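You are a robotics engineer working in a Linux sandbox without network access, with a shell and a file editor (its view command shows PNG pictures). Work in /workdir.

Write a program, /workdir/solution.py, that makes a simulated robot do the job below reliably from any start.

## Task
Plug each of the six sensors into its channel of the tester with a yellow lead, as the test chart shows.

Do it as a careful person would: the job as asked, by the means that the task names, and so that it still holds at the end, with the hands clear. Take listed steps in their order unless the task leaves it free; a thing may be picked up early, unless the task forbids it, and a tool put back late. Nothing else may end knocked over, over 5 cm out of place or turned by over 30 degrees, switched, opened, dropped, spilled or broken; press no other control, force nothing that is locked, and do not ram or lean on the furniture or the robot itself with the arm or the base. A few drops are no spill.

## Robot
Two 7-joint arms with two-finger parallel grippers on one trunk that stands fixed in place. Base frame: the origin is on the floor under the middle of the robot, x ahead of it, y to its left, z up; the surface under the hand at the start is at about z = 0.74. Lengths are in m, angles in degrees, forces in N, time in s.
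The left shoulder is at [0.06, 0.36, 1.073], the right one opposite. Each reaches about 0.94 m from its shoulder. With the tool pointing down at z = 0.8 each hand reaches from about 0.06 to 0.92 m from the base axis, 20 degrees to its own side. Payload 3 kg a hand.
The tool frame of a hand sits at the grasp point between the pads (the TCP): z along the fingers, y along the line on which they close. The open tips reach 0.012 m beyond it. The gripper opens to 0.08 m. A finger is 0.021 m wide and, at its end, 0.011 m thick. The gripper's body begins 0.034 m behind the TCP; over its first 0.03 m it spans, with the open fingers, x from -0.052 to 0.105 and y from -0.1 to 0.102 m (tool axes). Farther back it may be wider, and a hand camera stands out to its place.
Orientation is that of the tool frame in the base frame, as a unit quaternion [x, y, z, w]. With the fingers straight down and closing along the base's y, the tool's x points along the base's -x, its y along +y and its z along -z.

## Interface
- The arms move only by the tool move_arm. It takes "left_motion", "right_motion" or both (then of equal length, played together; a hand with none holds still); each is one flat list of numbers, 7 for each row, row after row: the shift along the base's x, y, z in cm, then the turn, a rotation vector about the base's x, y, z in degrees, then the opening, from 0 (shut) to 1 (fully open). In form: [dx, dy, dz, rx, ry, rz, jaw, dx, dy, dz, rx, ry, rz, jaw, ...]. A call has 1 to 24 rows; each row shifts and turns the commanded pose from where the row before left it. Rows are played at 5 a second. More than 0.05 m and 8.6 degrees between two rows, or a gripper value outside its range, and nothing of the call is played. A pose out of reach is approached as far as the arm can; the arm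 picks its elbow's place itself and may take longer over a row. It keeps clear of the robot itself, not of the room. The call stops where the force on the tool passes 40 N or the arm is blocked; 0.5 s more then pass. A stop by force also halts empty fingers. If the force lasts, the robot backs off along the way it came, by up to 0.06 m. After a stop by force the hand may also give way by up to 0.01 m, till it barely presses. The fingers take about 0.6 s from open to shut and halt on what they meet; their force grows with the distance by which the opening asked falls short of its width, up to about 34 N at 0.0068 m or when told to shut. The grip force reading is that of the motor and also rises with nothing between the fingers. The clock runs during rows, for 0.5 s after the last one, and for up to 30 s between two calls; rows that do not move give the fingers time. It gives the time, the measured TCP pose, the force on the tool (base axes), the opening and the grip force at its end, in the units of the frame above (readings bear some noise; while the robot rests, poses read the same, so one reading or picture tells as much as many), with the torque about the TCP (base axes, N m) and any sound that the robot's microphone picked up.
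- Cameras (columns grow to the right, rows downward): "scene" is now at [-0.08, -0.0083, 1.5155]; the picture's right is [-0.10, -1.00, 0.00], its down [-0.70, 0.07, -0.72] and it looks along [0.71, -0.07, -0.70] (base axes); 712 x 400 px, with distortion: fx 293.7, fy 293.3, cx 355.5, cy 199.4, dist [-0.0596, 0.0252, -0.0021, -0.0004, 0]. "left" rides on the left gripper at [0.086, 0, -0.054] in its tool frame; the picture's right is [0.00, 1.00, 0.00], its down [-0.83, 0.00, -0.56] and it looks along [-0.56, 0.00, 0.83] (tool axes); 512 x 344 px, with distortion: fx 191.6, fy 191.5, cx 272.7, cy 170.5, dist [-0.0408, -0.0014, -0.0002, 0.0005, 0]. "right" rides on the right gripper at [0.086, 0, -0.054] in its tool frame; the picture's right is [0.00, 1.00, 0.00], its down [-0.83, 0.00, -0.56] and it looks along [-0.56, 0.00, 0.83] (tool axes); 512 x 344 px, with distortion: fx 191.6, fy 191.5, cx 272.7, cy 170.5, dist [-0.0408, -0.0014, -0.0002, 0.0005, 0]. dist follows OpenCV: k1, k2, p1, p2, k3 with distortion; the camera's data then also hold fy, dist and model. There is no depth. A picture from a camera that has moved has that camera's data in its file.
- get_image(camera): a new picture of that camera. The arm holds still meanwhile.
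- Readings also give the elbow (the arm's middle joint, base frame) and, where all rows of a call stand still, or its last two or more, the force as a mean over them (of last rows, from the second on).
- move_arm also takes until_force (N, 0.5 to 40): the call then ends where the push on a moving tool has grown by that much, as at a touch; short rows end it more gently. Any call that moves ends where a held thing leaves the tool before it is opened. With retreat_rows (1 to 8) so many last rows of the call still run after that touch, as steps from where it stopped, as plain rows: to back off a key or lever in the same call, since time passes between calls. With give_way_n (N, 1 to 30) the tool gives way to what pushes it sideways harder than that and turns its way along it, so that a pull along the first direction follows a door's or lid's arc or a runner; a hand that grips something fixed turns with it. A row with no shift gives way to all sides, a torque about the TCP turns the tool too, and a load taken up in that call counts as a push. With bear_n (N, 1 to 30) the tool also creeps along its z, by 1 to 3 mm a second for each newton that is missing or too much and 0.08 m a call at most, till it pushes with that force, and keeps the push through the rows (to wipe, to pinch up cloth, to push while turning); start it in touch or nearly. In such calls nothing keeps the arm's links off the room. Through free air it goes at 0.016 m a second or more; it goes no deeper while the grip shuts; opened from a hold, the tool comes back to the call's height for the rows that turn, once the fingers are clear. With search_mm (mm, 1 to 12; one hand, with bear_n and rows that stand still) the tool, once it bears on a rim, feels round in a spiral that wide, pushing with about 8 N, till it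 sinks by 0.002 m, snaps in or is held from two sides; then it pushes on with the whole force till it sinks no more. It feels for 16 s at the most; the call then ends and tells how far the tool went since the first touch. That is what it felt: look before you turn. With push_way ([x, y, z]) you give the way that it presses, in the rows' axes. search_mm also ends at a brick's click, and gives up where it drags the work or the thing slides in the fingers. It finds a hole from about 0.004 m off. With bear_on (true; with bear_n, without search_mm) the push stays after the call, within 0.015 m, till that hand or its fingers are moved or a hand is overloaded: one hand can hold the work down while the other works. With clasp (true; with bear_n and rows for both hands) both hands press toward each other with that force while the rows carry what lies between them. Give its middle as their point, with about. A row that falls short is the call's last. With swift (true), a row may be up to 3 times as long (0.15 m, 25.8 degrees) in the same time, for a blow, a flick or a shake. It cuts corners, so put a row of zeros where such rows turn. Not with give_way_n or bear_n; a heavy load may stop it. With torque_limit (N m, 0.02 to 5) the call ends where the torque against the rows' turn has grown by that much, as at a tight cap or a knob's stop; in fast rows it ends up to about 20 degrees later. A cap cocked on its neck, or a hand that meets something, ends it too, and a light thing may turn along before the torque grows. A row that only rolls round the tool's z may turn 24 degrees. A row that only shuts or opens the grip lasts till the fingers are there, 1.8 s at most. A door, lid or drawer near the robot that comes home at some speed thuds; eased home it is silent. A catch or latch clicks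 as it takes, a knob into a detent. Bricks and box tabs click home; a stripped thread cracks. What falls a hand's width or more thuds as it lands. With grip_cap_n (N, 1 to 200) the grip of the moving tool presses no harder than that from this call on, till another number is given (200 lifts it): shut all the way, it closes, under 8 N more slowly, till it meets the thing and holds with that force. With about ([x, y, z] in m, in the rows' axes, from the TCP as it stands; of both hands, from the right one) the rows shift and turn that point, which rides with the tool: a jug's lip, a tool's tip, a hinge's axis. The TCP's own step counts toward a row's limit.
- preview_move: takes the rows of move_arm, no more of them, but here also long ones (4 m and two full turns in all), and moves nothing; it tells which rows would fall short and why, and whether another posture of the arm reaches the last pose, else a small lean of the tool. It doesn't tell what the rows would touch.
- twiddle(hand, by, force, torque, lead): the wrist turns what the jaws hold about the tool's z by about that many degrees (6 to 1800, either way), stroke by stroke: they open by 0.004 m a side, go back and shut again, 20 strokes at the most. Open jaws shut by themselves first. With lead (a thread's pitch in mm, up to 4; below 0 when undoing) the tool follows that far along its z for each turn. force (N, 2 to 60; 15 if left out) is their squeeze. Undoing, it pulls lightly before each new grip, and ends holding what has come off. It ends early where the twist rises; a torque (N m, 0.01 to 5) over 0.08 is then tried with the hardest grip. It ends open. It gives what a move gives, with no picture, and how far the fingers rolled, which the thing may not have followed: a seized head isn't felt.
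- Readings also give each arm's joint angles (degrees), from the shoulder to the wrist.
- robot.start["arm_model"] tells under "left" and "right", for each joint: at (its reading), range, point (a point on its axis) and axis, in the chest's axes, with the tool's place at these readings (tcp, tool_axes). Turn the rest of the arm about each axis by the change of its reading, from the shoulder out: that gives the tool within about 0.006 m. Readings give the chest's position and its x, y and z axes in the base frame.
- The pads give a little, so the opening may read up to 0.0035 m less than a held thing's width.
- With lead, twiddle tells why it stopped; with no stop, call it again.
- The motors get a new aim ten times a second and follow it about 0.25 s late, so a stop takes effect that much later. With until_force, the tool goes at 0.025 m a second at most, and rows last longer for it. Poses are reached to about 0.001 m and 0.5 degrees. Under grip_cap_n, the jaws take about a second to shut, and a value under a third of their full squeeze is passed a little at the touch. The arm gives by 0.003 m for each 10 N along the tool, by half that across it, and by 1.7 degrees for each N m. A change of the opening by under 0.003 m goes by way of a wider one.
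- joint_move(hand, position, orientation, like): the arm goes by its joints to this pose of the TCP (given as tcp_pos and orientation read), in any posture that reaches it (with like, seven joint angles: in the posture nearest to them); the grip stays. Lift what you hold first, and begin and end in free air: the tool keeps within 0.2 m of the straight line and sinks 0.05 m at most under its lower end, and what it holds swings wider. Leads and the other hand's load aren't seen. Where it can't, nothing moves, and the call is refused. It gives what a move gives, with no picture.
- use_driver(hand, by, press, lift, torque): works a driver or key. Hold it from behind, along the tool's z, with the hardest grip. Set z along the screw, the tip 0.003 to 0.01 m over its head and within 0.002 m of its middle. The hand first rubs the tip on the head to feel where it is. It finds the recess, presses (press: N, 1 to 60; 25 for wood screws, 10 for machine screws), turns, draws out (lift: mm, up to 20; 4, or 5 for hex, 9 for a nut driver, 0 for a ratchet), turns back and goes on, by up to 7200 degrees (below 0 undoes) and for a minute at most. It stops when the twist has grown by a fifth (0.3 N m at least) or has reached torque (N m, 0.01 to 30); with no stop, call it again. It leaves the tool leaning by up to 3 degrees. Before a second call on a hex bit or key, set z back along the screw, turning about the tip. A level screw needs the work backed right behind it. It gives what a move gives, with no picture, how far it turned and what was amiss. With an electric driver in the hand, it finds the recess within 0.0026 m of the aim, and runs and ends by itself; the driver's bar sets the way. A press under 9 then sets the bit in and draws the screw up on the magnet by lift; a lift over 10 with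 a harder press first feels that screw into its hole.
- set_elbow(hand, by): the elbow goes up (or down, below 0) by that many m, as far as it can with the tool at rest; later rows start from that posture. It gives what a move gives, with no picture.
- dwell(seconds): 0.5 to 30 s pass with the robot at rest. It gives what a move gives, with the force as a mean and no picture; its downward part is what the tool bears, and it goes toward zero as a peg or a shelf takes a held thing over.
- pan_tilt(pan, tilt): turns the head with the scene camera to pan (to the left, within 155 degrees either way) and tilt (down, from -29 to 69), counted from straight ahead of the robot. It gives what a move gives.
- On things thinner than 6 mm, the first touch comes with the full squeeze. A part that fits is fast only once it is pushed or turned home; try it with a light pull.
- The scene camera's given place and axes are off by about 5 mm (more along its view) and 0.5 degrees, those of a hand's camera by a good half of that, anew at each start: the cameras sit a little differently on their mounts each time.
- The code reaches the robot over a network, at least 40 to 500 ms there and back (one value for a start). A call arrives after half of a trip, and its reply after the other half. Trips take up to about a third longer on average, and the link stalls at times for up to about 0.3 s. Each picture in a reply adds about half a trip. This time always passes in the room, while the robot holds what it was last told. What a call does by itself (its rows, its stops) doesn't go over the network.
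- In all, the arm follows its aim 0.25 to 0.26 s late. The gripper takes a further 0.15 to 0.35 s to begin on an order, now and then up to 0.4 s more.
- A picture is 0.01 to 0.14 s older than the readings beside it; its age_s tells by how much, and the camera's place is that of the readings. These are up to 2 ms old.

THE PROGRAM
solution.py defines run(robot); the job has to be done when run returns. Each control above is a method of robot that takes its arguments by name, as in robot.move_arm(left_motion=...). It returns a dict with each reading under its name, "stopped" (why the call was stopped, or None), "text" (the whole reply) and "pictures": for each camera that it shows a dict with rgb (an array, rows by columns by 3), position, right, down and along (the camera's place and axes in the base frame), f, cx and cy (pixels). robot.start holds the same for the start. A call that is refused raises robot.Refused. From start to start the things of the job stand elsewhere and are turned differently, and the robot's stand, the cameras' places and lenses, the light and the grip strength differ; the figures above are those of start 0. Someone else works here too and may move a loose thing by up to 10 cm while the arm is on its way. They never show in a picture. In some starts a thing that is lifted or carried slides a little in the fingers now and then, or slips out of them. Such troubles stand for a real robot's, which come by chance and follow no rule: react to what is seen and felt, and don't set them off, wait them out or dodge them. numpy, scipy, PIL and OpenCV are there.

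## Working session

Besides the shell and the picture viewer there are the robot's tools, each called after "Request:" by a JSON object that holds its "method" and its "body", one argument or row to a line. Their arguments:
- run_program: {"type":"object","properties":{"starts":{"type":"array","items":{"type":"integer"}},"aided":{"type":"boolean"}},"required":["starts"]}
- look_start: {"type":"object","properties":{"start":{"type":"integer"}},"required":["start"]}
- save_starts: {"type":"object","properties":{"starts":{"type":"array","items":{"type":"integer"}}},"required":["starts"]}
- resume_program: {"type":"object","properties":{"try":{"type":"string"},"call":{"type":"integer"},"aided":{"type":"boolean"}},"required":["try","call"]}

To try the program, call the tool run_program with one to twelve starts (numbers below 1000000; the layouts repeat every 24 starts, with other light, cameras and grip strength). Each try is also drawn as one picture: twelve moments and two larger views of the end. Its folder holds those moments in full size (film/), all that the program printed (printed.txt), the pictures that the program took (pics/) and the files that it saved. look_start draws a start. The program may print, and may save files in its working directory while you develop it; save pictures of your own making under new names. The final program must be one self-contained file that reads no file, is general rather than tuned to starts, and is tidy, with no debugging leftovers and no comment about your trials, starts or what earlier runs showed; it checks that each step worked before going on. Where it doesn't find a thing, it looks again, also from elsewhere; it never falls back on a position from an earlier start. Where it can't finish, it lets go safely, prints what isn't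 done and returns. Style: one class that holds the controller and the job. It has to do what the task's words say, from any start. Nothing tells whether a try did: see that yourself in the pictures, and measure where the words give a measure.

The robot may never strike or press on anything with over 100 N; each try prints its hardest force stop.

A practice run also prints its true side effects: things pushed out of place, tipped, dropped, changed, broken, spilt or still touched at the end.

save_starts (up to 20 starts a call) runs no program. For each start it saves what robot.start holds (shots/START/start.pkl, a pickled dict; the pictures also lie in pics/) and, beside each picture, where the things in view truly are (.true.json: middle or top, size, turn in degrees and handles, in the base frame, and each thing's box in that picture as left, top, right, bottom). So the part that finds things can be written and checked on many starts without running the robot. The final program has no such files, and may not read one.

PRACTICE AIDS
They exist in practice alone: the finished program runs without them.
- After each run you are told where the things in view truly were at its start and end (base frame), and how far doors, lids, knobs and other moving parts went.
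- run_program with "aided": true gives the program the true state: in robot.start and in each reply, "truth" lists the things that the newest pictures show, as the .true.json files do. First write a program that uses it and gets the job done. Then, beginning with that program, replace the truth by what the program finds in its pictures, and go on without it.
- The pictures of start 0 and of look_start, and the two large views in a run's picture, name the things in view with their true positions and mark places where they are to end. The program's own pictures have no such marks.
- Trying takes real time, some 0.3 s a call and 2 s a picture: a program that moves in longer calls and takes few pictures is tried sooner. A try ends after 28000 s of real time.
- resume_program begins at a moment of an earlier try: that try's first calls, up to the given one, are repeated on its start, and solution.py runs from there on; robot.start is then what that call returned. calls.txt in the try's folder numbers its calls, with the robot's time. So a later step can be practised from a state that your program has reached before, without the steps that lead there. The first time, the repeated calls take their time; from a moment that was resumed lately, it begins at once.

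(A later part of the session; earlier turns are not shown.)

```bash
cd /workdir/dev; head -c 29000 p/60_job.py
```

```text
    # ---- Steps

    @staticmethod
    def home(hand, yaw=90, tilt=14):
        return np.array([0.55, 0.35 * SIDE[hand], 1.1, yaw, tilt, 0])

    def park(self, hand):
        """Takes an empty hand back along its fingers, up and to its own side, and brings a strayed elbow back."""
        pose = self.pose(hand)
        if np.allclose(pose, self.home(hand), atol=(0.02, 0.02, 0.02, 3, 3, 3)):
            return
        if self.jaw[hand] < 0.25:
            self.set_jaw(hand, 0.023)
        if pose[4] > 45 and pose[2] < 1.0:
            back = -heading(SIDE[hand] * pose[3])
            self.move({hand: self.shifted(hand, 0.06 * back + 0.012 * Z)}, step=0.015)
            self.move({hand: self.shifted(hand, 0.06 * back + max(0.95 - pose[2], 0) * Z)}, step=0.03)
        elif pose[2] < 0.93:
            self.move({hand: self.shifted(hand, (-0.02, 0, 0.95 - pose[2]))}, step=0.03)
        if not self.move({hand: self.home(hand)}) or np.abs(np.subtract(self.now[hand + "_joint angles"], HOME_JOINTS)).max() > 15:
            orientation = Rotation.from_matrix(self.tool_axes(hand, self.home(hand))).as_quat()
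            self.take_reply(self.robot.joint_move(hand=hand, position=self.home(hand)[:3].tolist(),
                                                  orientation=orientation.tolist(), like=HOME_JOINTS))

    def survey(self):
        """Finds the sockets, reads the chart, and returns the pairs of sockets to wire."""
        self.go({hand: self.home(hand) for hand in HANDS})
        for x, y, z in ((0.56, 0.15, 1.02), (0.62, 0.2, 1.06), (0.5, 0.13, 1.08), (0.68, 0.13, 1.04)):
            self.go({hand: (x, y * SIDE[hand], z, 0, 50) for hand in HANDS})
            views = [self.look(hand) for hand in HANDS]
            self.sockets = next((found for found in map(self.find_sockets, views) if found is not None), None)
            if self.sockets is not None:
                break
        else:
            raise RuntimeError("the tester and the sensors weren't found")
        for view in views:
            self.learn_table(view)
        front = self.look_with_both(-0.135, 0.125, 0.9, 0, FRONT_TILT)
        charts = [self.look_with_both(0.045, 0.125, 0.98, 0, 78)]
        self.go({hand: self.home(hand) for hand in HANDS})
        views += front + self.look_with_both(0.005, 0.22, 1.0, 90, 14)
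        self.go({hand: self.home(hand, 180, 0) for hand in HANDS})
        self.go({hand: np.r_[self.beside(hand, 0, 0.33, 1.0), 260, 45] for hand in HANDS})
        sides = self.look_with_both(0.005, 0.26, 0.95, 270, SIDE_TILT)
        views += sides
        self.go({hand: self.home(hand, 180, 0) for hand in HANDS})
        for attempt in range(4):
            if self.adjust(views):
                for view in views + charts[-1]:
                    self.placed(view)
                chart, colours = self.read_chart(charts[-1]), self.read_sensors(views[:2] + front)
                numbers, fit = self.read_channels(sides + front)
                self.note("read", chart, colours, numbers, fit)
                if chart and fit > 0.4 and set(colours) == set(chart):
                    return [(numbers.index(chart[colour]), 6 + k) for k, colour in enumerate(colours)]
            self.go({hand: self.home(hand) for hand in HANDS})
            front = self.look_with_both(-0.12, 0.125 + 0.02 * attempt, 0.93 + 0.02 * attempt, 0, 55)
            charts.append(self.look_with_both(0.03 - 0.03 * attempt, 0.125 + 0.02 * attempt, 1.0, 0, 72))
            views += front
        raise RuntimeError("the chart and the sensors couldn't be read")

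    def plug_pose(self, hand, socket, grip, above):
        """The pose that holds the pin's end so far above a socket."""
        pose = np.r_[0, 0, 0, 270 if socket < 6 else 0, grip["tilt"], 0].astype(float)
        pose[:3] = self.sockets[socket] + above * Z - self.tool_axes(hand, pose) @ grip["tip"]
        return pose

    def misses(self, plug):
        return sum(np.linalg.norm(plug["centre"] - place) < 0.02 for place in self.missed)

    def plan_picks(self, hand, view, plugs, channel):
        """Ways to take these lying plugs, best first.

        The camera leans over the cable, so that the plug can be stood upright later. The nearest lead goes first,
        by its farther plug: held so, its slack falls between the sensors and the tester.
        """
        fingers, body = self.hand_points(PICK_OPENING)
        filled = np.maximum(*self.tones(view))
        tilts = []
        for tilt in (SIDE_TILT, 68, 78, 88):
            grip = {"tilt": tilt, "tip": (0.033 * X - 0.0105 * Z) @ self.tool_axes(hand, (0, 0, 0, 180, tilt - 90, 0))}
            pose = self.plug_pose(hand, channel, grip, -SEAT_DEPTH)
            if not tilts or self.clearance(pose[:3] + body @ self.tool_axes(hand, pose).T).min() > 0.004:
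                tilts.append(tilt)
        plans, far = [], self.far_plugs(hand, plugs)
        for index, plug in enumerate(plugs):
            centre, pin = plug["centre"], plug["pin"]
            aside = np.cross(pin, Z)
            lying = [(other["centre"], other["axes"], (0.0065, 0.0065, 0.02)) for other in plugs if other is not plug]
            landing = [grid(centre - 0.008 * pin + gap * aside, 0.012, 0.008, 0.002, pin, aside) for gap in (-0.019, 0.019)]
            cost = 20 * centre[0] + 6 * (index not in far) + 12 * sample(view, filled, landing).mean()
            cost += 6 * max(0.85 - plug["score"], 0) + 3 * self.misses(plug)
            ways = []
            for tilt, skew, roll in itertools.product((*tilts, 110), (0, -10, 10, -20, 20), (0, -8, 8, -18, 18, -30, 30)):
                true = tilt in tilts and abs(roll) < 10
                yaw = wrap(SIDE[hand] * bearing(-pin) + skew - 118) + 118
                pose = np.r_[centre - 0.008 * pin + (0.0105 + 0.00016 * abs(roll)) * Z, yaw, tilt - 90, roll]
                ways.append((cost + 0.04 * abs(skew) + 0.02 * (tilt - SIDE_TILT) + 0.1 * abs(roll) + 8 * (not true), pose, true))
            for price, pose, true in sorted(ways, key=lambda way: way[0]):
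                axes = self.tool_axes(hand, pose)
                if -46 < pose[3] < 282 and self.stretch(hand, pose[:3], axes) < 0.712:
                    tips, rest = pose[:3] + fingers @ axes.T, pose[:3] + body @ axes.T
                    if self.clearance(tips).min() > 0.004 and self.clearance(rest, self.obstacles() + lying).min() > 0.005 and rest[:, 2].min() > TABLE + 0.005:
                        plans.append((price, plug, pose, true))
                        break
        return sorted(plans, key=lambda plan: plan[0])

    def pick(self, hand, channel):
        """Takes a lead off the table on this hand's side by one plug; tells whether there was one to take."""
        self.park(OTHER[hand])
        self.park(hand)
        self.jaw[hand] = 1.0
        for ahead, outward, height, tilt in ((0.005, 0.22, 1.0, 14), (0.06, 0.3, 1.03, 10), (-0.06, 0.1, 1.04, 14)):
            self.go({hand: np.r_[self.beside(hand, ahead, outward, height), 90, tilt]})
            view = self.look(hand)
            plugs = self.find_lying(view)
            plans = self.plan_picks(hand, view, plugs, channel)
            self.note("plans", [(round(c, 1), p["centre"][:2], round(p["score"], 2), q[3:].round(), t) for c, p, q, t in plans], len(plugs))
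            for _, plug, pose, true in plans:
                if self.can_reach(hand, pose):
                    self.take_lying(hand, view, plug, pose, true)
                    return True
        return False

    def take_lying(self, hand, view, plug, pose, true):
        """Grips a lying plug and lifts it. After a miss the fingers come down before or behind it and slide into place."""
        centre, pin = plug["centre"], plug["pin"]
        axes = self.tool_axes(hand, pose)
        back = -axes[:, 2] * (1, 1, 0)
        points = pose[:3] + np.vstack(self.hand_points(PICK_OPENING)) @ axes.T
        slides = np.outer(((0,), (0.045, -0.04), (-0.04, 0.045))[self.misses(plug) % 3], pin)
        slide = next((slide for slide in slides if self.clearance(points + slide).min() > 0.004), 0 * pin)
        self.missed.append(centre)
        self.jaw[hand] = PICK_OPENING / 0.08
        self.go({hand: pose + np.r_[0.03 * back + 0.13 * Z - 0.015 * X, 0, 0, 0]})
        self.go({hand: pose + np.r_[0.04 * Z, 0, 0, 0]}, step=0.025)
        seen, _, fit = self.fit_plug([view, self.look(hand)], centre, plug["axes"], LYING)
        self.note("relook", seen - centre, fit)
        if fit > 0.6:
            centre, pose = seen, pose + np.r_[seen - centre, 0, 0, 0]
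        elif self.misses(plug) > 1:
            # It has stayed in its place, so it lies propped up and will sit aslant in the fingers.
            true = False
        else:
            raise RuntimeError("the plug isn't where it was")
        self.go({hand: pose + np.r_[slide + 0.012 * Z, 0, 0, 0]}, step=0.012)
        if self.move({hand: pose + np.r_[slide, 0, 0, 0]}, step=0.0025, until_force=6) and slide.any():
            self.move({hand: pose}, step=0.005, until_force=6)
        self.note("down", slide, (self.pose(hand) - pose).round(4), self.now[hand + "_force"])
        if np.linalg.norm((self.pose(hand) - pose)[:3]) > 0.004:
            raise RuntimeError("something is in the way of the fingers")
        if not self.shut_on_plug(hand, centre - PLUG_HALF * heading(SIDE[hand] * pose[3]), pose[4] + 90, true):
            self.set_jaw(hand, PICK_OPENING)
            raise RuntimeError("the fingers didn't get the plug")
        self.missed.clear()
        self.draw_out(hand)
        self.note_fault("lifted", hand)
        self.note_fault("untrue", hand)

    def draw_out(self, hand):
        pose = self.pose(hand)
        lifted = np.r_[pose[:3] + (min(0.78 - pose[0], 0), 0.05 * SIDE[hand], 0.2), pose[3], 0]
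        self.go({hand: self.shifted(hand, 0.03 * Z)}, step=0.015)
        self.go({hand: lifted}, step=0.03)

    def hang_pose(self, hand, outward=0.18):
        """Where a hand holds a lead up; after a setback it shows the other plug turned differently."""
        extra = self.grip[hand]["tilt"] - SIDE_TILT
        yaw = (90, 105, 120, 140, 70)[self.setbacks % 5]
        return np.r_[0.66 - 0.0005 * extra, outward * SIDE[hand], 1.31 + 0.0007 * extra, yaw, 0]

    def lift_clear(self, hand):
        """Lifts the held lead high and over to this hand's side, with the other hand out of the way."""
        other, side = OTHER[hand], SIDE[hand]
        self.route, self.upper = [], hand
        pose = self.pose(hand)
        if np.linalg.norm(pose[:3] - self.hang_pose(hand)[:3]) < 0.03:
            return
        self.park(other)
        if side * pose[1] < 0:
            self.go({other: self.shifted(other, (-0.04, -0.15 * side, 0))})
        if abs(pose[3] - 90) > 60 or side * pose[1] < 0:
            self.go({hand: (0.62, side * np.clip(side * pose[1], -0.15, 0.45), 1.27, *pose[3:5])}, step=0.025)
            self.go({hand: (0.62, 0.29 * side, 1.29, max(pose[3], 45), 0)}, step=0.03)

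    def hang(self, hand):
        """Lets the held lead hang free on this hand's side and brings up the other hand."""
        other, side = OTHER[hand], SIDE[hand]
        self.lift_clear(hand)
        self.go({hand: self.hang_pose(hand, 0.29), other: (0.53, -0.12 * side, 1.02, 0, FRONT_TILT)}, step=0.035, least=18)
        self.note_fault("hung", hand)
        self.jaw[other] = 0.6
        self.go({hand: self.hang_pose(hand), other: (0.53, 0.2 * side, 0.98, 0, FRONT_TILT)}, least=18)

    def lay_down(self, hand):
        """Lays the hanging lead out on the table on this hand's side, to be taken by another plug next time."""
        tilt = min(self.grip[hand]["tilt"] - 90, 0)
        self.move({hand: np.r_[self.beside(hand, 0.01, 0.35, 1.25), 65, 0]}, step=0.03)
        self.move({hand: np.r_[self.beside(hand, 0.04, 0.36, 1.05), 65, 0]}, step=0.02)
        self.move({hand: np.r_[self.beside(hand, -0.04, 0.24, TABLE + 0.06), 65, tilt]}, step=0.02)
        self.move({hand: self.shifted(hand, -0.042 * Z)}, step=0.005, until_force=6)
        self.missed += [self.pose(hand)[:3] * (1, 1, 0) + TABLE * Z] * 3
        self.set_jaw(hand, 0.03)

    def put_back(self, hand):
        self.park(OTHER[hand])
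        self.lift_clear(hand)
        self.lay_down(hand)

    def shake(self, hand):
        """Shakes the held lead low over the table, so that a second one that came up with it falls off."""
        self.park(OTHER[hand])
        for tilt in (0, -50):
            self.go({hand: np.r_[self.beside(hand, -0.03, 0.26, 1.27), 90, tilt]}, step=0.03)
            self.play({hand: np.outer((-7, 7) * 4 + (0,), (0, 0, 1, 0, 0, 0))}, swift=True)

    def pull_apart(self):
        """Takes the hands wide apart to part two hitched leads and lays one down; on a single lead the pull stops them."""
        top, low = self.upper, OTHER[self.upper]
        side, before = SIDE[top], {hand: self.pose(hand) for hand in HANDS}
        for a, b in (((0.64, 0.33 * side, 1.3, 90, 0), (0.63, -0.06 * side, 1.1, 0, FRONT_TILT)),
                     ((0.63, 0.42 * side, 1.3, 90, 0), (0.63, -0.4 * side, 1.3, 0, 30))):
            if not self.move({top: a, low: b}, step=0.03, until_force=4):
                self.go(before, step=0.02)
                self.let_go(low)
                return
        self.take_reply(self.robot.dwell(seconds=4))
        self.lay_down(top)
        self.park(top)

    def watch_hanging(self, hand, expected):
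        """Waits till the hanging plug is still; returns a view of it and where that shows it."""
        spots = []
        for seconds in (0.5, *(1.5, 1.9, 2.3) * 7):
            self.take_reply(self.robot.dwell(seconds=seconds))
            view = self.look(hand)
            spots = [*spots[-2:], self.spot_hanging(view, expected)]
            found = [spot for spot in spots if spot is not None]
            if len(spots) == 3 and not found:
                break
            if len(found) == 3 and np.ptp(found, axis=0).max() < 0.005:
                return view, found[-1]
        return None

    def catch(self, hand, tilt):
        """Takes the plug that hangs from the other hand, coming from the front, once that lead hangs alone."""
        holder = OTHER[hand]
        tangled = self.bears_second_lead(holder)
        shaken = self.grip[holder]["tries"] % 2 == 0
        if shaken or not tangled:
            near, centre, axes, fit = self.find_hanging(hand)
            tangled = tangled or self.cable_below(near, centre)
            if fit > 0.6 and (shaken or not tangled) and self.take_hanging(hand, tilt, near, centre, axes):
                if not tangled:
                    return
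                self.pull_apart()
        if tangled and not shaken:
            self.shake(holder)
        raise RuntimeError("a second lead came up with the held one" if tangled else "the hanging plug wasn't caught")

    def find_hanging(self, hand):
        """Looks at the plug that hangs from the other hand; returns the nearer view and the plug's centre, axes and fit."""
        side, holder = SIDE[OTHER[hand]], self.pose(OTHER[hand])
        expected = np.r_[holder[:2], HANG_HEIGHT] + 0.07 * heading(side * holder[3])
        for place in ((0.53, 0.2, 0.98), (0.52, 0.23, 1.06), (0.5, 0.14, 0.96)):
            if np.linalg.norm(self.pose(hand)[:3] - np.multiply(place, (1, side, 1))) > 0.01:
                self.go({hand: (place[0], place[1] * side, place[2], 0, FRONT_TILT)})
            seen = self.watch_hanging(hand, expected)
            if seen:
                view, spot = seen
                self.go({hand: np.r_[spot + (-0.075, -0.09 * side, 0.005), 0, FRONT_TILT]})
                near = self.look(hand)
                return near, *self.locate_hanging([view, near], spot)
        raise RuntimeError("the hanging plug wasn't found")

    def take_hanging(self, hand, tilt, view, centre, axes):
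        """Looks at a hanging plug once more from close by and grips it; tells whether that worked."""
        self.note("hanging", centre, wrap(bearing(axes[:, 0]), 90), axes[:, 2])
        yaw = np.clip(wrap(SIDE[hand] * bearing(axes[:, 0]) + 11.5, 90) - 11.5, -35, 12)
        self.go({hand: self.catch_pose(hand, centre, axes[:, 2], yaw, tilt, 0.055)[0]})
        centre, axes, fit = self.locate_hanging([view, self.look(hand)], centre)
        self.note("hanging", centre, wrap(bearing(axes[:, 0]), 90), fit, axes[:, 2])
        pose, tip, upright = self.catch_pose(hand, centre, axes[:, 2], yaw, tilt, 0.005)
        if fit > 0.78 and 53 < upright < 88:
            self.go({hand: pose}, step=0.015)
            if self.shut_on_plug(hand, tip, upright):
                self.lower_height = max(centre[2], HANG_HEIGHT)
                self.note_held(hand)
                return True
        self.let_go(hand)
        return False

    @staticmethod
    def catch_pose(hand, centre, pin, yaw, tilt, short):
        """The pose so far short of a hanging plug, its pin's end once the fingers have squared it, and its upright tilt."""
        approach = heading(SIDE[hand] * yaw)
        lean = np.degrees(np.arctan2(pin @ approach, -pin[2]))
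        swing = turn(np.cross(approach, Z), lean)
        tilt = np.clip(tilt + lean, tilt, 92)
        return np.r_[centre + swing @ (GRIP_HEIGHT * Z - short * approach), yaw, tilt, 0], centre - swing @ (PLUG_HALF * Z), tilt - lean

    def let_go(self, hand):
        self.set_jaw(hand, 0.048)
        self.go({hand: self.shifted(hand, -0.08 * heading(SIDE[hand] * self.pose(hand)[3]))}, step=0.025)

    def swap(self):
        """With a plug in each hand, lowers the upper hand and raises the lower one to its own side."""
        first, second = self.upper, OTHER[self.upper]
        side = SIDE[first]
        tilt, other_tilt = self.grip[first]["tilt"], self.grip[second]["tilt"]
        for a, b in (((0.64, 0.26 * side, 1.22, 45, 30), (0.6, 0.08 * side, 1.0, 0, other_tilt)),
                     ((0.6, 0.16 * side, 1.14, 0, min(tilt, 75)), (0.6, -0.12 * side, 1.14, 0, other_tilt)),
                     ((0.6, -0.06 * side, 1.0, 0, min(tilt, 75)), (0.64, -0.24 * side, 1.23, 45, 30)),
                     ((0.63, -0.24 * side, self.lower_height + 0.02, 0, min(tilt, 75)), self.hang_pose(second))):
            self.go({first: a, second: b}, step=0.03)
        self.upper = second

    def carry(self, channel, sensor):
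        """Brings the upper hand's plug over the channel; the lower hand waits on the inner side, so the slack falls there."""
        top, low = self.upper, OTHER[self.upper]
        side, tilt = SIDE[top], self.grip[top]["tilt"]
        over = self.plug_pose(top, channel, self.grip[top], 0)
        wait = np.r_[self.sockets[sensor][0] - 0.03, self.sockets[channel][1] - 0.04 * side, self.sockets[sensor][2], 0, FRONT_TILT, 0]
        self.route = [{hand: self.pose(hand) for hand in HANDS}]
        below = (0.6, 0.22 * side, self.lower_height + 0.02, 0, FRONT_TILT)
        for a, b in (((0.66, 0.26 * side, 1.27, 235, 0), below),
                     ((0.66, 0.29 * side, 1.25, 270, tilt), below),
                     ((0.74, 0.27 * side, 1.22, 270, tilt), (0.6, 0.22 * side, 1.02, 0, FRONT_TILT)),
                     (over + (-0.01, 0.03 * side, 0.235, 0, 0, 0), wait + (-0.01, 0, 0.2, 0, 0, 0)),
                     (over + (0, 0, 0.04, 0, 0, 0), wait + (0, 0, 0.11, 0, 0, 0))):
            self.route.append({top: a, low: b})
            self.go(self.route[-1], step=0.04)
            self.note_fault("top%d" % len(self.route), top)
            self.note_fault("low%d" % len(self.route), low)

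    def carry_back(self):
        while self.route:
            self.go(self.route[-1], step=0.03)
            self.route.pop()

    def plug_in(self, hand, socket):
        """Seats the held plug: brushes cables off the socket with the pin, feels for the hole and pushes till it snaps."""
        grip = self.grip[hand]
        way = heading(SIDE[hand] * self.plug_pose(hand, socket, grip, 0)[3])

        def at(along, above, aside=0.0):
            return self.plug_pose(hand, socket, grip, above) + np.r_[along * way + aside * np.cross(Z, way), 0, 0, 0]

        self.note_held(hand)
        if socket >= 6:
            self.go({hand: at(-0.05, 0.075)}, step=0.03)
            self.go({hand: at(-0.05, 0.005)}, step=0.02)
        for attempt, (miss, sweep) in enumerate(((0, 0), (0, 0), (0, 1), (0.005, -1), (-0.005, 0))):
            height = 0.002 if attempt else 0.004
            if socket >= 6 or attempt:
                brush = ((0, 0.016 * sweep), (0, -0.012 * sweep)) if sweep else ((-0.018, 0), (0.012, 0))
                for along, aside in brush:
                    self.move({hand: at(miss + along, height, aside)}, step=0.008, until_force=8)
            else:
                self.go({hand: at(0, 0.012)}, step=0.015)
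            self.move({hand: at(miss, height)}, step=0.006)
            self.settle(hand, at(miss, height))
            snaps = self.heard.count("snap")
            self.hold_still(hand, 3, bear_n=16, search_mm=6, push_way=[0, 0, -1])
            if self.heard.count("snap") == snaps and -0.014 < self.pose(hand)[2] - at(0, 0)[2] < -0.002:
                self.hold_still(hand, 6, bear_n=24, push_way=[0, 0, -1])
            went = (self.pose(hand) - at(0, 0))[:3]
            self.note("insert", hand, socket, attempt, self.heard.count("snap") - snaps, (went * 1000).round(1))
            if self.heard.count("snap") > snaps and np.linalg.norm(went[:2]) < 0.02:
                self.seated[socket] = hand
                self.set_jaw(hand, 0.023)
                self.park(hand)
                return
            self.move({hand: np.r_[self.pose(hand)[:2], at(0, 0.02)[2:]]}, step=0.01)
            if -0.014 < went[2] < -0.004 and 0.002 < abs(went @ way) < 0.014:
                # The pin sank in beside its aim without a snap, so the plug sits aslant in the fingers.
                grip["tip"] = grip["tip"] - (went @ way) * way @ self.tool_axes(hand, at(0, 0))
                grip["tilt"] = np.clip(grip["tilt"] + np.degrees(went @ way / 0.028), 50, 90)
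            self.go({hand: at(0 if sweep else -0.018, 0.012)}, step=0.01)
        grip["true"] = False
        self.go({hand: at(0, 0.07)}, step=0.02)
        raise RuntimeError("a plug doesn't go in")

    def unplug(self, socket):
        """Takes hold of a seated plug with the hand that put it in and pulls it out."""
        hand = self.seated[socket]
        other = OTHER[hand]
        yaw, tilt = (270, SIDE_TILT) if socket < 6 else (0, FRONT_TILT)
        back = -heading(SIDE[hand] * yaw)
        pose, tip, _ = self.catch_pose(hand, self.sockets[socket] + (PLUG_HALF - SEAT_DEPTH) * Z, -Z, yaw, tilt, 0.005)
        if self.grip[other]:
            self.go({other: self.route[-1][other]}, step=0.02)
        else:
            self.park(other)
        self.park(hand)
        self.jaw[hand] = 0.026 / 0.08
        if socket < 6:
            self.go({hand: self.home(hand, yaw, tilt)})
        self.go({hand: pose + np.r_[0.12 * back + 0.13 * Z, 0, 0, 0]})
        self.go({hand: pose + np.r_[0.05 * back + 0.012 * Z, 0, 0, 0]}, step=0.025)
        self.move({hand: pose}, step=0.008, until_force=10)
        self.settle(hand, pose)
        if not self.shut_on_plug(hand, tip, tilt):
            raise RuntimeError("a seated plug can't be gripped")
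        pops = self.heard.count("pop")
        for _ in range(3):
            if self.move({hand: pose + (0, 0, 0.03, 0, 0, 0)}, step=0.004):
                break
        else:
            self.set_jaw(hand, 0.023)
            raise RuntimeError("a seated plug doesn't come out")
        del self.seated[socket]
        if self.heard.count("pop") > pops:
            self.heard.remove("pop")

    # ---- Job

    def advance(self, channel, sensor):
        """Does the next step of one connection, from whatever state the lead is in."""
        top = "left" if channel < 3 else "right"
        low = OTHER[top]
        holders = [hand for hand in HANDS if self.grip[hand]]
        plugged = [socket for socket in (channel, sensor) if socket in self.seated]
        self.note("== advance", channel, sensor, holders, plugged, self.upper, self.grip)
        if plugged == [channel] and holders == [low] and self.grip[low]["true"]:
            self.note_fault("after", low)
            self.plug_in(low, sensor)
        elif plugged:
            self.unplug(plugged[0])
        elif not holders:
            if not self.pick(top, channel) and not self.pick(low, channel):
                raise RuntimeError("no lead lies within reach")
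        elif len(holders) == 1 and self.grip[holders[0]]["tries"] == 6:
            self.put_back(holders[0])
        elif len(holders) == 1:
            self.grip[holders[0]]["tries"] += 1
            self.hang(holders[0])
            self.catch(OTHER[holders[0]], FRONT_TILT if holders[0] == top else SIDE_TILT)
        elif self.route:
            self.carry_back()
        elif not self.grip[OTHER[self.upper]]["true"]:
            self.let_go(OTHER[self.upper])
        elif self.upper != top or not self.grip[top]["true"]:
            self.swap()
        else:
            self.carry(channel, sensor)
            self.plug_in(top, channel)

    def connect(self, channel, sensor):
        self.setbacks = 0
        self.note_connect()
        while not (channel in self.seated and sensor in self.seated):
            try:
                self.advance(channel, sensor)
            except RuntimeError as trouble:
                self.note("!! setback", trouble)
                self.setbacks += 1
                if self.setbacks > 20:
                    raise
        self.route = []

    def check_sockets(self):
        """Looks at the sockets from both sides and forgets the plugs that have come out."""
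        views = self.look_with_both(-0.12, 0.14, 1.0, 0, 55)
        self.go({hand: self.home(hand) for hand in HANDS})
        for socket in list(self.seated):
            bare = any(self.sight_socket(view, socket, 0.003) is not None for view in views)
            plug = max(self.plug_score(view, self.sockets[[socket]] + 0.0155 * Z, -Z, (0.027, 0.03))[0] for view in views)
            self.note("check", socket, bare, plug)
            if bare and plug < 0.4:
                del self.seated[socket]
        self.heard.clear()

    def next_pair(self, pairs):
        """The innermost open connection that a hand can still get at from the tester's side."""
        for channel, sensor in sorted(pairs, key=lambda pair: (abs(pair[0] - 2.5), -pair[0])):
            outer = range(channel) if channel < 3 else range(channel + 1, 6)
            if not {channel, sensor} <= set(self.seated) and not set(outer) & set(self.seated):
                return channel, sensor
        return None

    def leave(self):
        """Lays down what the hands hold and takes them clear."""
        if all(self.grip.values()):
            self.carry_back()
            self.let_go(OTHER[self.upper])
        for hand in HANDS:
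            if self.grip[hand] and self.route:
                self.move({hand: np.r_[0.6, self.pose(hand)[1], 0.9, 0, FRONT_TILT]}, step=0.02)
                self.move({hand: self.shifted(hand, -0.1 * Z)}, step=0.01, until_force=8)
                self.set_jaw(hand, 0.03)
            elif self.grip[hand]:
                self.put_back(hand)
        for hand in HANDS:
            self.park(hand)

    def clear_hands(self):
        """Tries to leave in good order; failing that, opens the hands where they are and draws them back."""
        for attempt in range(4):
            try:
                if attempt > 1:
                    for hand in HANDS:
                        self.set_jaw(hand, 0.03)
                self.leave()
                return
            except (RuntimeError, self.robot.Refused) as trouble:
                print(f"While clearing the hands: {trouble}")

    def run(self):
        pairs = []
        try:
            pairs = self.survey()
            for _ in range(9):
                pair = self.next_pair(pairs)
                if not pair:
                    break
                self.connect(*pair)
                if "pop" in self.heard or not self.next_pair(pairs):
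                    self.check_sockets()
        except (RuntimeError, self.robot.Refused) as trouble:
            print(f"Stopped: {trouble}")
            self.clear_hands()
        left = [sensor - 5 for channel, sensor in pairs if not {channel, sensor} <= set(self.seated)]
        if left or not pairs:
            print("Not connected, counted from the left: sensors", *(left or range(1, 7)))
        else:
            print("All six sensors are connected.")


def run(robot):
    Wiring(robot).run()
```

```bash
cd /workdir/dev; cat p/10_view.py p/20_sockets.py p/30_chart.py
```

```text
    # ---- Pictures

    def placed(self, view):
        """Sets a view's place and axes from its given ones and the camera's fitted seat (mm, degrees)."""
        seat = self.seat.get(view["camera"], np.zeros(6))
        given = np.column_stack([view["right"], view["down"], view["along"]])
        view["place"] = view["position"] + given @ seat[:3] / 1000
        view["axes"] = given @ turn(seat[3:], 1)
        return view

    def make_view(self, camera, picture):
        return self.placed({**picture, "camera": camera, "rgb": np.float32(picture["rgb"])})

    def look(self, camera):
        reply = self.robot.get_image(camera=camera)
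        self.note_look(camera, reply)
        self.take_reply(reply)
        return self.make_view(camera, reply["pictures"][camera])

    def look_with_both(self, ahead, outward, height, yaw, tilt):
        self.go({hand: np.r_[self.beside(hand, ahead, outward, height), yaw, tilt] for hand in HANDS})
        return [self.look(hand) for hand in HANDS]

    # ---- Sockets

    @staticmethod
    def socket_template(kind, step):
        reach, hole, rim = (0.016, 0.0033, 0.012) if kind == "channel" else (0.0065, 0.0038, 1.0)
        radius = np.linalg.norm(grid([0, 0, 0], reach, reach, step), axis=-1)
        return cv2.GaussianBlur(np.float32((radius > hole) & (radius < rim)), None, 0.0012 / step)

    def socket_score(self, view, kind, points, step):
        patch = sample(view, view["rgb"], points)
        return match(patch.mean(-1) if kind == "channel" else patch.max(-1), self.socket_template(kind, step)), patch

    def find_sockets(self, view):
        """The tester's six rings and the row of sensors before them, each from left to right."""
        step = 0.0015
        points = grid([0.72, 0, TABLE + SOCKET_HEIGHT], 0.27, 0.36, step)
        score, patch = self.socket_score(view, "channel", points, step)
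        rings = np.array([points[at] for at in peaks(score, 15, 0.7)[:12]]).reshape(-1, 3)
        steps = np.arange(6)[:, None] / 5
        rows = [a + steps * (b - a) for a in rings for b in rings
                if a[1] > b[1] and abs(np.linalg.norm(b - a) / (5 * PITCH) - 1) < 0.1]
        rows = [row for row in rows if np.linalg.norm(row[:, None] - rings, axis=-1).min(1).max() < 0.004]
        if not rows:
            return None
        channels = rows[0]
        along = unit(channels[5] - channels[0])
        front = np.cross(along, Z)
        score, patch = self.socket_score(view, "sensor", grid(channels.mean(0) + 0.14 * front, 0.09, 0.18, step, front, along), step)
        score = ndimage.maximum_filter(score, 3) + 3 * ndimage.uniform_filter(np.ptp(patch, axis=-1), 9) / patch.mean()
        pitch = np.linalg.norm(channels[5] - channels[0]) / 5 / step
        comb = sum(ndimage.shift(score, (0, -(k - 2.5) * pitch), order=1) for k in range(6))
        row, column = np.unravel_index(comb.argmax(), comb.shape)
        shift = (0.05 + row * step) * front + (column * step - 0.18) * along
        return np.vstack([channels, channels + shift]) if comb.max() > 6 else None

    def sight_socket(self, view, index, reach):
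        """The pixel at which a view shows this socket, if it does so clearly."""
        kind = "channel" if index < 6 else "sensor"
        sight = self.sockets[index] - view["place"]
        if np.linalg.norm(sight) > 0.48 or unit(sight)[2] > -0.55:
            return None
        step = 0.0004
        points = grid(self.sockets[index], 0.016 + reach, 0.016 + reach, step)
        score, _ = self.socket_score(view, kind, points, step)
        score[np.linalg.norm(points - self.sockets[index], axis=-1) > reach] = 0
        if score.max() < 0.88:
            return None
        weight = np.maximum(score - 0.95 * score.max(), 0)
        return to_pixels(view, np.tensordot(weight, points, 2) / weight.sum())

    def adjust(self, views):
        """Fits the sockets and the seats of both hand cameras to all views together."""
        for reach in (0.008, 0.003):
            sights = [(view, {k: self.sight_socket(view, k, reach) for k in range(12)}) for view in views]
            sights = [(view, {k: pixel for k, pixel in seen.items() if pixel is not None}) for view, seen in sights]
            sights = [(view, list(seen), np.array(list(seen.values()))) for view, seen in sights if seen]
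            guess = self.sockets

            def misfit(x):
                self.seat = dict(zip(HANDS, x[:12].reshape(2, 6)))
                self.sockets = guess + x[12:].reshape(12, 3) / 1000
                errors = [(to_pixels(self.placed(view), self.sockets[seen]) - pixels).ravel() / 0.25 for view, seen, pixels in sights]
                bends = [np.diff(row, 2, axis=0).ravel() / 0.0004 for row in (self.sockets[:6], self.sockets[6:])]
                return np.concatenate(errors + bends + [x[:12] / np.tile([1.7, 1.7, 5, 0.2, 0.2, 0.25], 2), x[12:] / 20])

            start = np.r_[self.seat["left"], self.seat["right"], np.zeros(36)]
            errors = misfit(least_squares(misfit, start, loss="soft_l1", f_scale=2).x)
        counts = np.bincount([k for _, seen, _ in sights for k in seen], minlength=12)
        self.note("adjust", counts, np.median(np.abs(errors)), np.abs(errors).max(), self.seat, self.sockets[[0, 5, 6, 11]])
        return min(counts[:6].sum(), counts[6:].sum()) >= 14 and np.median(np.abs(errors)) < 1.5

    def read_sensors(self, views):
        """The colours of the sensors, from left to right."""
        rim = 0.0072 * np.array([heading(a) for a in range(0, 360, 20)])
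        colours = []
        for view in views:
            white = np.median(sample(view, view["rgb"], self.sockets[:6, None] + rim), (0, 1))
            colours.append(np.median(sample(view, view["rgb"], self.sockets[6:, None] + rim), 1) / white)
        return [colour_name(rgb) for rgb in np.median(colours, 0)]

    # ---- Chart

    @staticmethod
    def swatch_pixels(view):
        """Middles of the small, square, strongly coloured patches in a view, by colour."""
        rgb = cv2.GaussianBlur(view["rgb"], None, 0.7)
        grey = rgb[rgb.mean(-1) > np.median(rgb.mean(-1))]
        rgb = rgb / np.median(grey, 0)
        labels, count = ndimage.label(np.ptp(rgb, axis=-1) > 0.42 * rgb.max(-1))
        found = []
        for k in 1 + np.nonzero(np.bincount(labels.ravel())[1:] > 100)[0]:
            pixels = np.float32(np.argwhere(labels == k)[:, ::-1])
            sides = np.add(cv2.minAreaRect(pixels)[1], 1)
            if len(pixels) > 0.75 * sides.prod() and sides.max() < min(2 * sides.min(), 60):
                found.append((colour_name(np.median(rgb[labels == k], 0)), pixels.mean(0)))
        return found

    @staticmethod
    def triangulate(sights):
        """The point nearest to the rays of (view, pixel) pairs, and how far they miss it."""
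        across = [np.eye(3) - np.outer(ray, ray) for ray in (to_rays(view, pixel)[0] for view, pixel in sights)]
        point = np.linalg.solve(sum(across), sum(m @ view["place"] for m, (view, _) in zip(across, sights)))
        return point, max(np.linalg.norm(m @ (point - view["place"])) for m, (view, _) in zip(across, sights))

    @staticmethod
    def read_digits(glyphs):
        """The digits 1 to 6, each used once, that fit six ink pictures best, and the worst fit."""
        def boxed(ink):
            x, y, width, height = cv2.boundingRect(np.uint8(ink > 0.5 * ink.max()))
            ink = cv2.resize(np.float32(ink[y:y + height, x:x + width]), (20, 30), interpolation=cv2.INTER_AREA)
            ink = cv2.GaussianBlur(ink, None, 1.2).ravel()
            return unit(ink - ink.mean())

        models = [[boxed(cv2.putText(np.zeros((120, 120), np.uint8), str(digit), (15, 100), font, 3.5, 255, weight))
                   for font in (cv2.FONT_HERSHEY_SIMPLEX, cv2.FONT_HERSHEY_DUPLEX, cv2.FONT_HERSHEY_COMPLEX) for weight in (12, 18)]
                  for digit in range(1, 7)]
        fit = np.einsum("gp,dmp->gdm", [boxed(glyph) for glyph in glyphs], models).max(-1)
        rows, digits = linear_sum_assignment(-fit)
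        return (digits + 1).tolist(), fit[rows, digits].min()

    def read_channels(self, views):
        """The numbers printed behind the tester's sockets, from left to right."""
        along = unit(self.sockets[5] - self.sockets[0])
        front = np.cross(along, Z)
        glyphs = []
        for socket in self.sockets[:6]:
            view = min(views, key=lambda v: np.linalg.norm(v["place"] - socket))
            patch = sample(view, view["rgb"], grid(socket - 0.036 * front, 0.019, 0.018, 0.0005, front, along)).mean(-1)
            glyphs.append(np.maximum(patch - np.median(patch), 0))
        return self.read_digits(glyphs)

    def read_chart(self, views):
        """The channel for each colour, from two views; also notes where the board stands."""
        spots = {}
        for name, first in self.swatch_pixels(views[0]):
            for other, second in self.swatch_pixels(views[1]):
                point, miss = self.triangulate([(views[0], first), (views[1], second)])
                if name == other and miss < 0.002 and point[2] > TABLE:
                    spots[name] = point
        if len(spots) < len(HUES):
            return None
        column = np.array(sorted(spots.values(), key=lambda point: -point[2]))
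        down = unit(column[-1] - column[0])
        pitch = np.median(np.linalg.norm(np.diff(column, axis=0), axis=1))
        step = pitch / 48

        def agreement(right):
            points = grid(column.mean(0) + 4 * pitch * right, 2.5 * pitch, 4.8 * pitch, 4 * step, down, right)
            faces = [sample(view, view["rgb"], points).mean(-1) for view in views]
            a, b = (cv2.GaussianBlur(face, None, 0.8) - cv2.GaussianBlur(face, None, 3) for face in faces)
            return (a * b).sum()

        level = unit(np.cross(Z, down)) if abs(down[2]) < 0.995 else -Y
        right = max((turn(down, a) @ level for a in np.arange(-8, 8.1, 0.5)), key=agreement)
        slots = {name: round((point - column[0]) @ down / pitch) for name, point in spots.items()}
        readings = []
        for first in range(max(slots.values()) - 5, 1):
            rows = range(first, first + 6)
            glyphs = []
            for row in rows:
                points = grid(column[0] + pitch * (row * down + 8.33 * right), 0.48 * pitch, 0.45 * pitch, step, down, right)
                patch = np.mean([sample(view, view["rgb"], points).mean(-1) for view in views], 0)
                glyphs.append(np.maximum(np.percentile(patch, 70) - patch, 1e-6))
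            digits, fit = self.read_digits(glyphs)
            names = {row: "white" for row in rows} | {row: name for name, row in slots.items()}
            readings.append((fit, {names[row]: digit for row, digit in zip(rows, digits)}, first))
        fit, chart, first = max(readings, key=lambda reading: reading[0], default=(0, {}, 0))
        if fit < 0.4 or len(chart) < 6:
            return None
        middle = column[0] + pitch * ((first + 2.2) * down + 4 * right)
        self.board = middle, np.column_stack([down, right, np.cross(down, right)]), np.array([3.9 * pitch, 5.1 * pitch, 0.004])
        return chart
```

```bash
cd /workdir/dev; cat p/40_plugs.py p/50_room.py; cat ed.py; cat mq.py; cat sm2.py
```

```text
    # ---- Plugs

    def learn_table(self, view):
        points = grid(self.beside(view["camera"], 0, 0.28, TABLE), 0.1, 0.1, 0.005)
        self.table_colour[view["camera"]] = np.median(sample(view, view["rgb"], points), (0, 1))

    def tones(self, view):
        """Two images from 0 to 1: how black and how yellow a view is, next to the table."""
        if "black" not in view:
            rgb = cv2.GaussianBlur(view["rgb"], None, 0.5) / np.float32(self.table_colour[view["camera"]])
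            red, green, blue = rgb.transpose(2, 0, 1)
            level = rgb.max(-1)
            around = np.clip(cv2.medianBlur(np.uint8(np.clip(level * 100, 0, 255)), 71) / np.float32(100), 0.7, 1.15)
            view["black"] = np.clip((0.75 - level / around) / 0.3, 0, 1)
            yellow = (np.minimum(red, 1.3 * green) - blue) / (red + 0.15)
            view["yellow"] = np.clip((yellow - 0.5 * cv2.morphologyEx(yellow, cv2.MORPH_OPEN, np.ones((21, 21))) - 0.1) / 0.45, 0, 1)
        return view["black"], view["yellow"]

    def plug_score(self, view, centres, pins, cable):
        """How well plugs with these centres and pin directions explain a view; cable lists where the lead must show."""
        black, yellow = self.tones(view)
        centres, pins = np.broadcast_arrays(centres, pins)
        sides = unit(np.cross(pins, centres - view["place"]))

        def mean(image, alongs, asides):
            return np.mean([sample(view, image, centres + a * pins + b * sides) for a in alongs for b in asides], 0)

        body = mean(black, (-0.011, -0.001, 0.008), (-0.004, 0.004)) * 0.75 + mean(black, (-0.019,), (0,)) * 0.25
        around = mean(black, (-0.008, 0.006), (-0.014, 0.014)) + mean(black, (0.024, 0.03), (-0.005, 0.005))
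        return np.minimum(body - 0.6 * around, 1.2 * mean(yellow, -np.array(cable), (0,)))

    def plug_misfit(self, view, pixels, centre, axes):
        """What is left of the black and the yellow at these pixels once the plug is drawn over them."""
        def outline(corners):
            hull = cv2.convexHull(np.float32(to_pixels(view, centre + corners @ axes.T)))[:, 0]
            edges = np.roll(hull, -1, 0) - hull
            normals = edges[:, ::-1] * [1, -1] / (np.linalg.norm(edges, axis=1)[:, None] + 1e-9)
            return 0.5 - 0.5 * np.tanh((pixels @ normals.T - (hull * normals).sum(1)).max(1) / 0.8)

        body, boot, cable = outline(BODY), outline(BOOT), outline(CABLE)
        black, yellow = (image[pixels[:, 1], pixels[:, 0]] for image in self.tones(view))
        dark = np.maximum(body, boot) * (1 - cable)
        return np.r_[black - dark, yellow - cable], np.r_[dark, cable]

    def fit_plug(self, views, centre, axes, freedom):
        """Refines a plug's centre and axes (z along the pin); freedom gives the leeway in mm and degrees of the base frame."""
        def pose(x):
            return centre + x[:3] / 1000, turn(x[3:], 1) @ axes

        freedom = np.asarray(freedom, float)
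        patches = []
        for view in views:
            mask = np.zeros(view["rgb"].shape[:2], np.uint8)
            ends = to_pixels(view, centre + np.outer([-0.032, 0.008], axes[:, 2])).round().astype(int)
            width = 0.03 * view["f"] / ((centre - view["place"]) @ view["axes"][:, 2])
            cv2.line(mask, *map(tuple, ends.tolist()), 1, int(np.clip(width, 5, 80)))
            patches.append(np.argwhere(mask)[:, ::-1])
        x = np.zeros(6)

        def misfit(x):
            return np.concatenate([self.plug_misfit(v, p, *pose(x))[0] for v, p in zip(views, patches)] + [x / freedom])

        def slopes(x):
            return np.column_stack([(misfit(x + step) - misfit(x - step)) / (2 * step.sum()) for step in np.diag([0.2] * 3 + [1.0] * 3)])

        x = least_squares(misfit, x, slopes, max_nfev=15, xtol=1e-3, ftol=1e-4).x
        fits = []
        for view, pixels in zip(views, patches):
            left, drawn = self.plug_misfit(view, pixels, *pose(x))
            fits.append(1 - (np.abs(left) * drawn).sum() / drawn.sum() if drawn.sum() > 20 else 0.0)
        return (*pose(x), min(fits))

    def find_lying(self, view):
        """The plugs that lie on the table on the side of this view's hand."""
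        points = grid(self.beside(view["camera"], 0.03, 0.27, TABLE + BODY_HALF), 0.27, 0.32, 0.0015)
        black = cv2.blur(sample(view, self.tones(view)[0], points), (5, 5))
        centres = points[(black > 0.55) & (self.clearance(points) > 0.004)]
        if not len(centres):
            return []
        around = sample(view, view["rgb"], centres[:, None] + 0.02 * np.array([heading(a) for a in range(0, 360, 20)]))
        around = around / self.table_colour[view["camera"]]
        centres = centres[((np.ptp(around, axis=-1) < 0.22 * around.max(-1)) & (around.max(-1) > 0.62)).mean(1) > 0.35]
        if not len(centres):
            return []
        pins = np.array([heading(a) for a in range(0, 360, 5)])
        score = self.plug_score(view, centres[:, None], pins, (0.029, 0.034, 0.039, 0.044))
        best, plugs = score.max(1), []
        while best.max() > 0.55:
            k = best.argmax()
            pin = pins[score[k].argmax()]
            centre, axes, fit = self.fit_plug([view], centres[k], np.column_stack([Z, np.cross(pin, Z), pin]), LYING)
            if fit > 0.6 and all(np.linalg.norm(centre - plug["centre"]) > 0.011 for plug in plugs):
                plugs.append({"centre": centre, "axes": axes, "pin": axes[:, 2], "score": best[k]})
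            offsets = centres - centres[k]
            best[(np.abs(offsets @ pin) < 0.026) & (np.abs(np.cross(offsets, pin)[:, 2]) < 0.01)] = 0
        return plugs

    def spot_hanging(self, view, expected):
        """Where a view shows a plug that hangs near this place, or higher up on a lead with a loop in it."""
        points = np.reshape([grid(expected + rise * Z, 0.09, 0.09, 0.002) for rise in (0, 0.035, 0.07, 0.105)], (-1, 3))
        points = points[sample(view, self.tones(view)[0], points) > 0.6]
        if not len(points):
            return None
        pins = unit([(a, b, -1) for a in (-0.3, 0, 0.3) for b in np.linspace(-0.45, 0.45, 13)])
        score = self.plug_score(view, points[:, None], pins, (0.03, 0.037, 0.044, 0.052)).max(1)
        score -= 1.5 * np.linalg.norm((points - expected)[:, :2], axis=1) + points[:, 2] - expected[2]
        self.note("spot", score.max(), points[score.argmax()])
        return points[score.argmax()] if score.max() > 0.48 else None

    def locate_hanging(self, views, spot):
        """Centre, axes and fit of a hanging plug that the first view shows in the direction of spot."""
        line = spot + np.arange(-0.06, 0.06, 0.001)[:, None] * unit(spot - views[0]["place"])
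        pins = unit([(a, b, -1) for a in np.linspace(-0.6, 0.6, 11) for b in np.linspace(-0.6, 0.6, 11)])
        score = sum(self.plug_score(view, line[:, None], pins, (0.028, 0.032, 0.036)) for view in views) - 0.3 * pins[:, 2]
        place, pin = np.unravel_index(ndimage.uniform_filter1d(score, 5, axis=0).argmax(), score.shape)
        axes = Rotation.align_vectors(pins[[pin]], [-Z])[0].as_matrix() @ FLIP
        centre, axes, _ = self.fit_plug(views, line[place], axes, HANGING)
        fits = [self.fit_plug(views, centre, axes @ turn(Z, roll), HANGING) for roll in (-20, 20)]
        return max(fits, key=lambda fit: fit[2])

    def cable_below(self, view, centre):
        """Whether a view shows a cable running down from a hanging plug."""
        face = grid(centre - 0.025 * Z, 0.045, 0.035, 0.0005, -Z, unit(np.cross(Z, centre - view["place"])))
        cables = ndimage.binary_opening(sample(view, self.tones(view)[1], face) > 0.6, np.ones((9, 5)))
        self.note("below", cables.any(1).mean())
        return cables.any(1).mean() > 0.85

    @staticmethod
    def far_plugs(hand, plugs):
        """Which of these lying plugs have the other end of their lead beside them, toward the robot."""
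        def gap(pair):
            far, near = (plugs[k] for k in pair)
            beside = far["centre"] + LEAD_WIDTH * SIDE[hand] * np.cross(far["pin"], Z)
            return np.linalg.norm(near["centre"] - beside) + 0.03 * np.linalg.norm(near["pin"] - far["pin"])

        pairs = []
        for pair in sorted(itertools.permutations(range(len(plugs)), 2), key=gap):
            if gap(pair) < 0.035 and not any(set(pair) & set(other) for other in pairs):
                pairs.append(pair)
        return [far for far, _ in pairs]

    # ---- Room

    def beside(self, hand, ahead, outward, height):
        """A point given from the middle between tester and sensors, outward to this hand's side."""
        middle = self.sockets.mean(0)
        return np.array([middle[0] + ahead, middle[1] + SIDE[hand] * outward, height])

    def obstacles(self):
        """Boxes (middle, axes, half sizes) around the tester, the sensors, the seated plugs and the chart."""
        along = unit(self.sockets[5] - self.sockets[0])
        axes = np.column_stack([np.cross(Z, along), -along, Z])
        boxes = [(self.sockets[:6].mean(0) + axes @ (0.022, 0, -0.031), axes, (0.051, 0.148, 0.031)),
                 (self.sockets[6:].mean(0) - 0.031 * Z, axes, (0.013, 0.133, 0.031)),
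                 (self.sockets[6:].mean(0) - 0.054 * Z, axes, (0.024, 0.152, 0.008)), self.board]
        return boxes + [(self.sockets[k] + 0.025 * Z, axes, (0.008, 0.008, 0.025)) for k in self.seated]

    def clearance(self, points, boxes=None):
        gaps = [np.linalg.norm(np.maximum(np.abs((points - middle) @ axes) - half, 0), axis=-1)
                for middle, axes, half in boxes or self.obstacles()]
        return np.min(gaps, 0)

    @staticmethod
    def hand_points(opening):
        """Points on the fingers and on the rest of a hand, in its tool frame."""
        fingers = [(x, s * (opening / 2 + y), z) for x in (-0.0105, 0.0105) for s in (-1, 1)
                   for y, z in ((0, 0.012), (0.009, 0.012), (0.014, -0.008), (0.026, -0.03))]
        body = [(x, y, z) for x in (-0.032, 0, 0.032) for y in np.linspace(-0.1, 0.1, 15) for z in (-0.034, -0.065, -0.1)]
        body += [(x, y, z) for x, z, half in ((-0.052, -0.045, 0.04), (0.098, -0.048, 0.015), (0.105, -0.07, 0.015)) for y in (-half, 0, half)]
        body += [(*(0.055 * heading(a)[:2]), z) for a in range(0, 360, 30) for z in (-0.12, -0.17, -0.22)]
        return np.array(fingers), np.array(body)

    @staticmethod
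    def stretch(hand, point, axes):
        """How far the wrist is from the shoulder with the tool at this pose."""
        arm = point - 0.207 * axes[:, 2] - (0.06, 0.36 * SIDE[hand], 1.073)
        along = arm @ axes[:, 2]
        return np.hypot(along, np.linalg.norm(arm - along * axes[:, 2]) - 0.088)

def sub(f,a,b):
    f='/workdir/dev/p/'+f; s=open(f).read(); assert s.count(a)==1,(f,a,s.count(a)); open(f,'w').write(s.replace(a,b))
def func(f,name,new):
    import re
    f='/workdir/dev/p/'+f; s=open(f).read()
    m=re.search(r'(?ms)^    def %s\(.*?(?=^    (?:def |@|# ----)|^def |\Z)'%name,s); assert m,name
    open(f,'w').write(s[:m.start()]+new.strip('\n')+'\n\n'+s[m.end():])
P='40_plugs.py'; J='60_job.py'
import sys,pickle,cv2,glob
sys.path.insert(0,'dev')
from mont import mont
ims=[]
for r in sys.argv[1].split(','):
  d=glob.glob('runs/%s'%r)[0]
  for n in sys.argv[4:]:
    im=pickle.load(open(f'{d}/{n}.pkl','rb'))[0]['rgb'][:,:,::-1].copy(); cv2.putText(im,r+' '+n,(3,14),0,0.5,(0,0,255),1); ims.append(im)
mont(ims,int(sys.argv[2]),'v/a.png',float(sys.argv[3]))
import glob,re,sys
for d in sorted(glob.glob('/workdir/runs/'+sys.argv[1])):
    print('==',d[-14:],open(d+'/printed.txt').read().strip().split('\n')[-1][:100] if glob.glob(d+'/printed.txt') else '')
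    for l in open(d+'/log.txt'):
        m=re.search(r'insert \w+ \d+ (\d+) (\d+) \[(.*?)\]',l)
        if m:
            v=list(map(float,m[3].split()))
            if m[1]!='0' or m[2]!='1' or max(map(abs,v[:2]))>2.5: print('  ',l.strip()[:150])
        elif '!!' in l or 'thud' in l or 'pop' in l or re.search(r'blocked|40 N|force passed|fell short',l): print('  ',l.strip()[:220])
        elif 'HELD' in l:
            m=re.search(r'\[(.*?)\] tilt (\d+)',l); v=list(map(float,m[1].split()))
            if max(map(abs,v))<20 and (int(m[2])>5 or max(map(abs,v[:2]))>2.5): print('  ',l.strip()[:150])
        elif ' down [' in l and not re.search(r'down \[ ?-?0\. +-?0\. +-?0\.\]',l): print('  ',l.strip()[:150])
```

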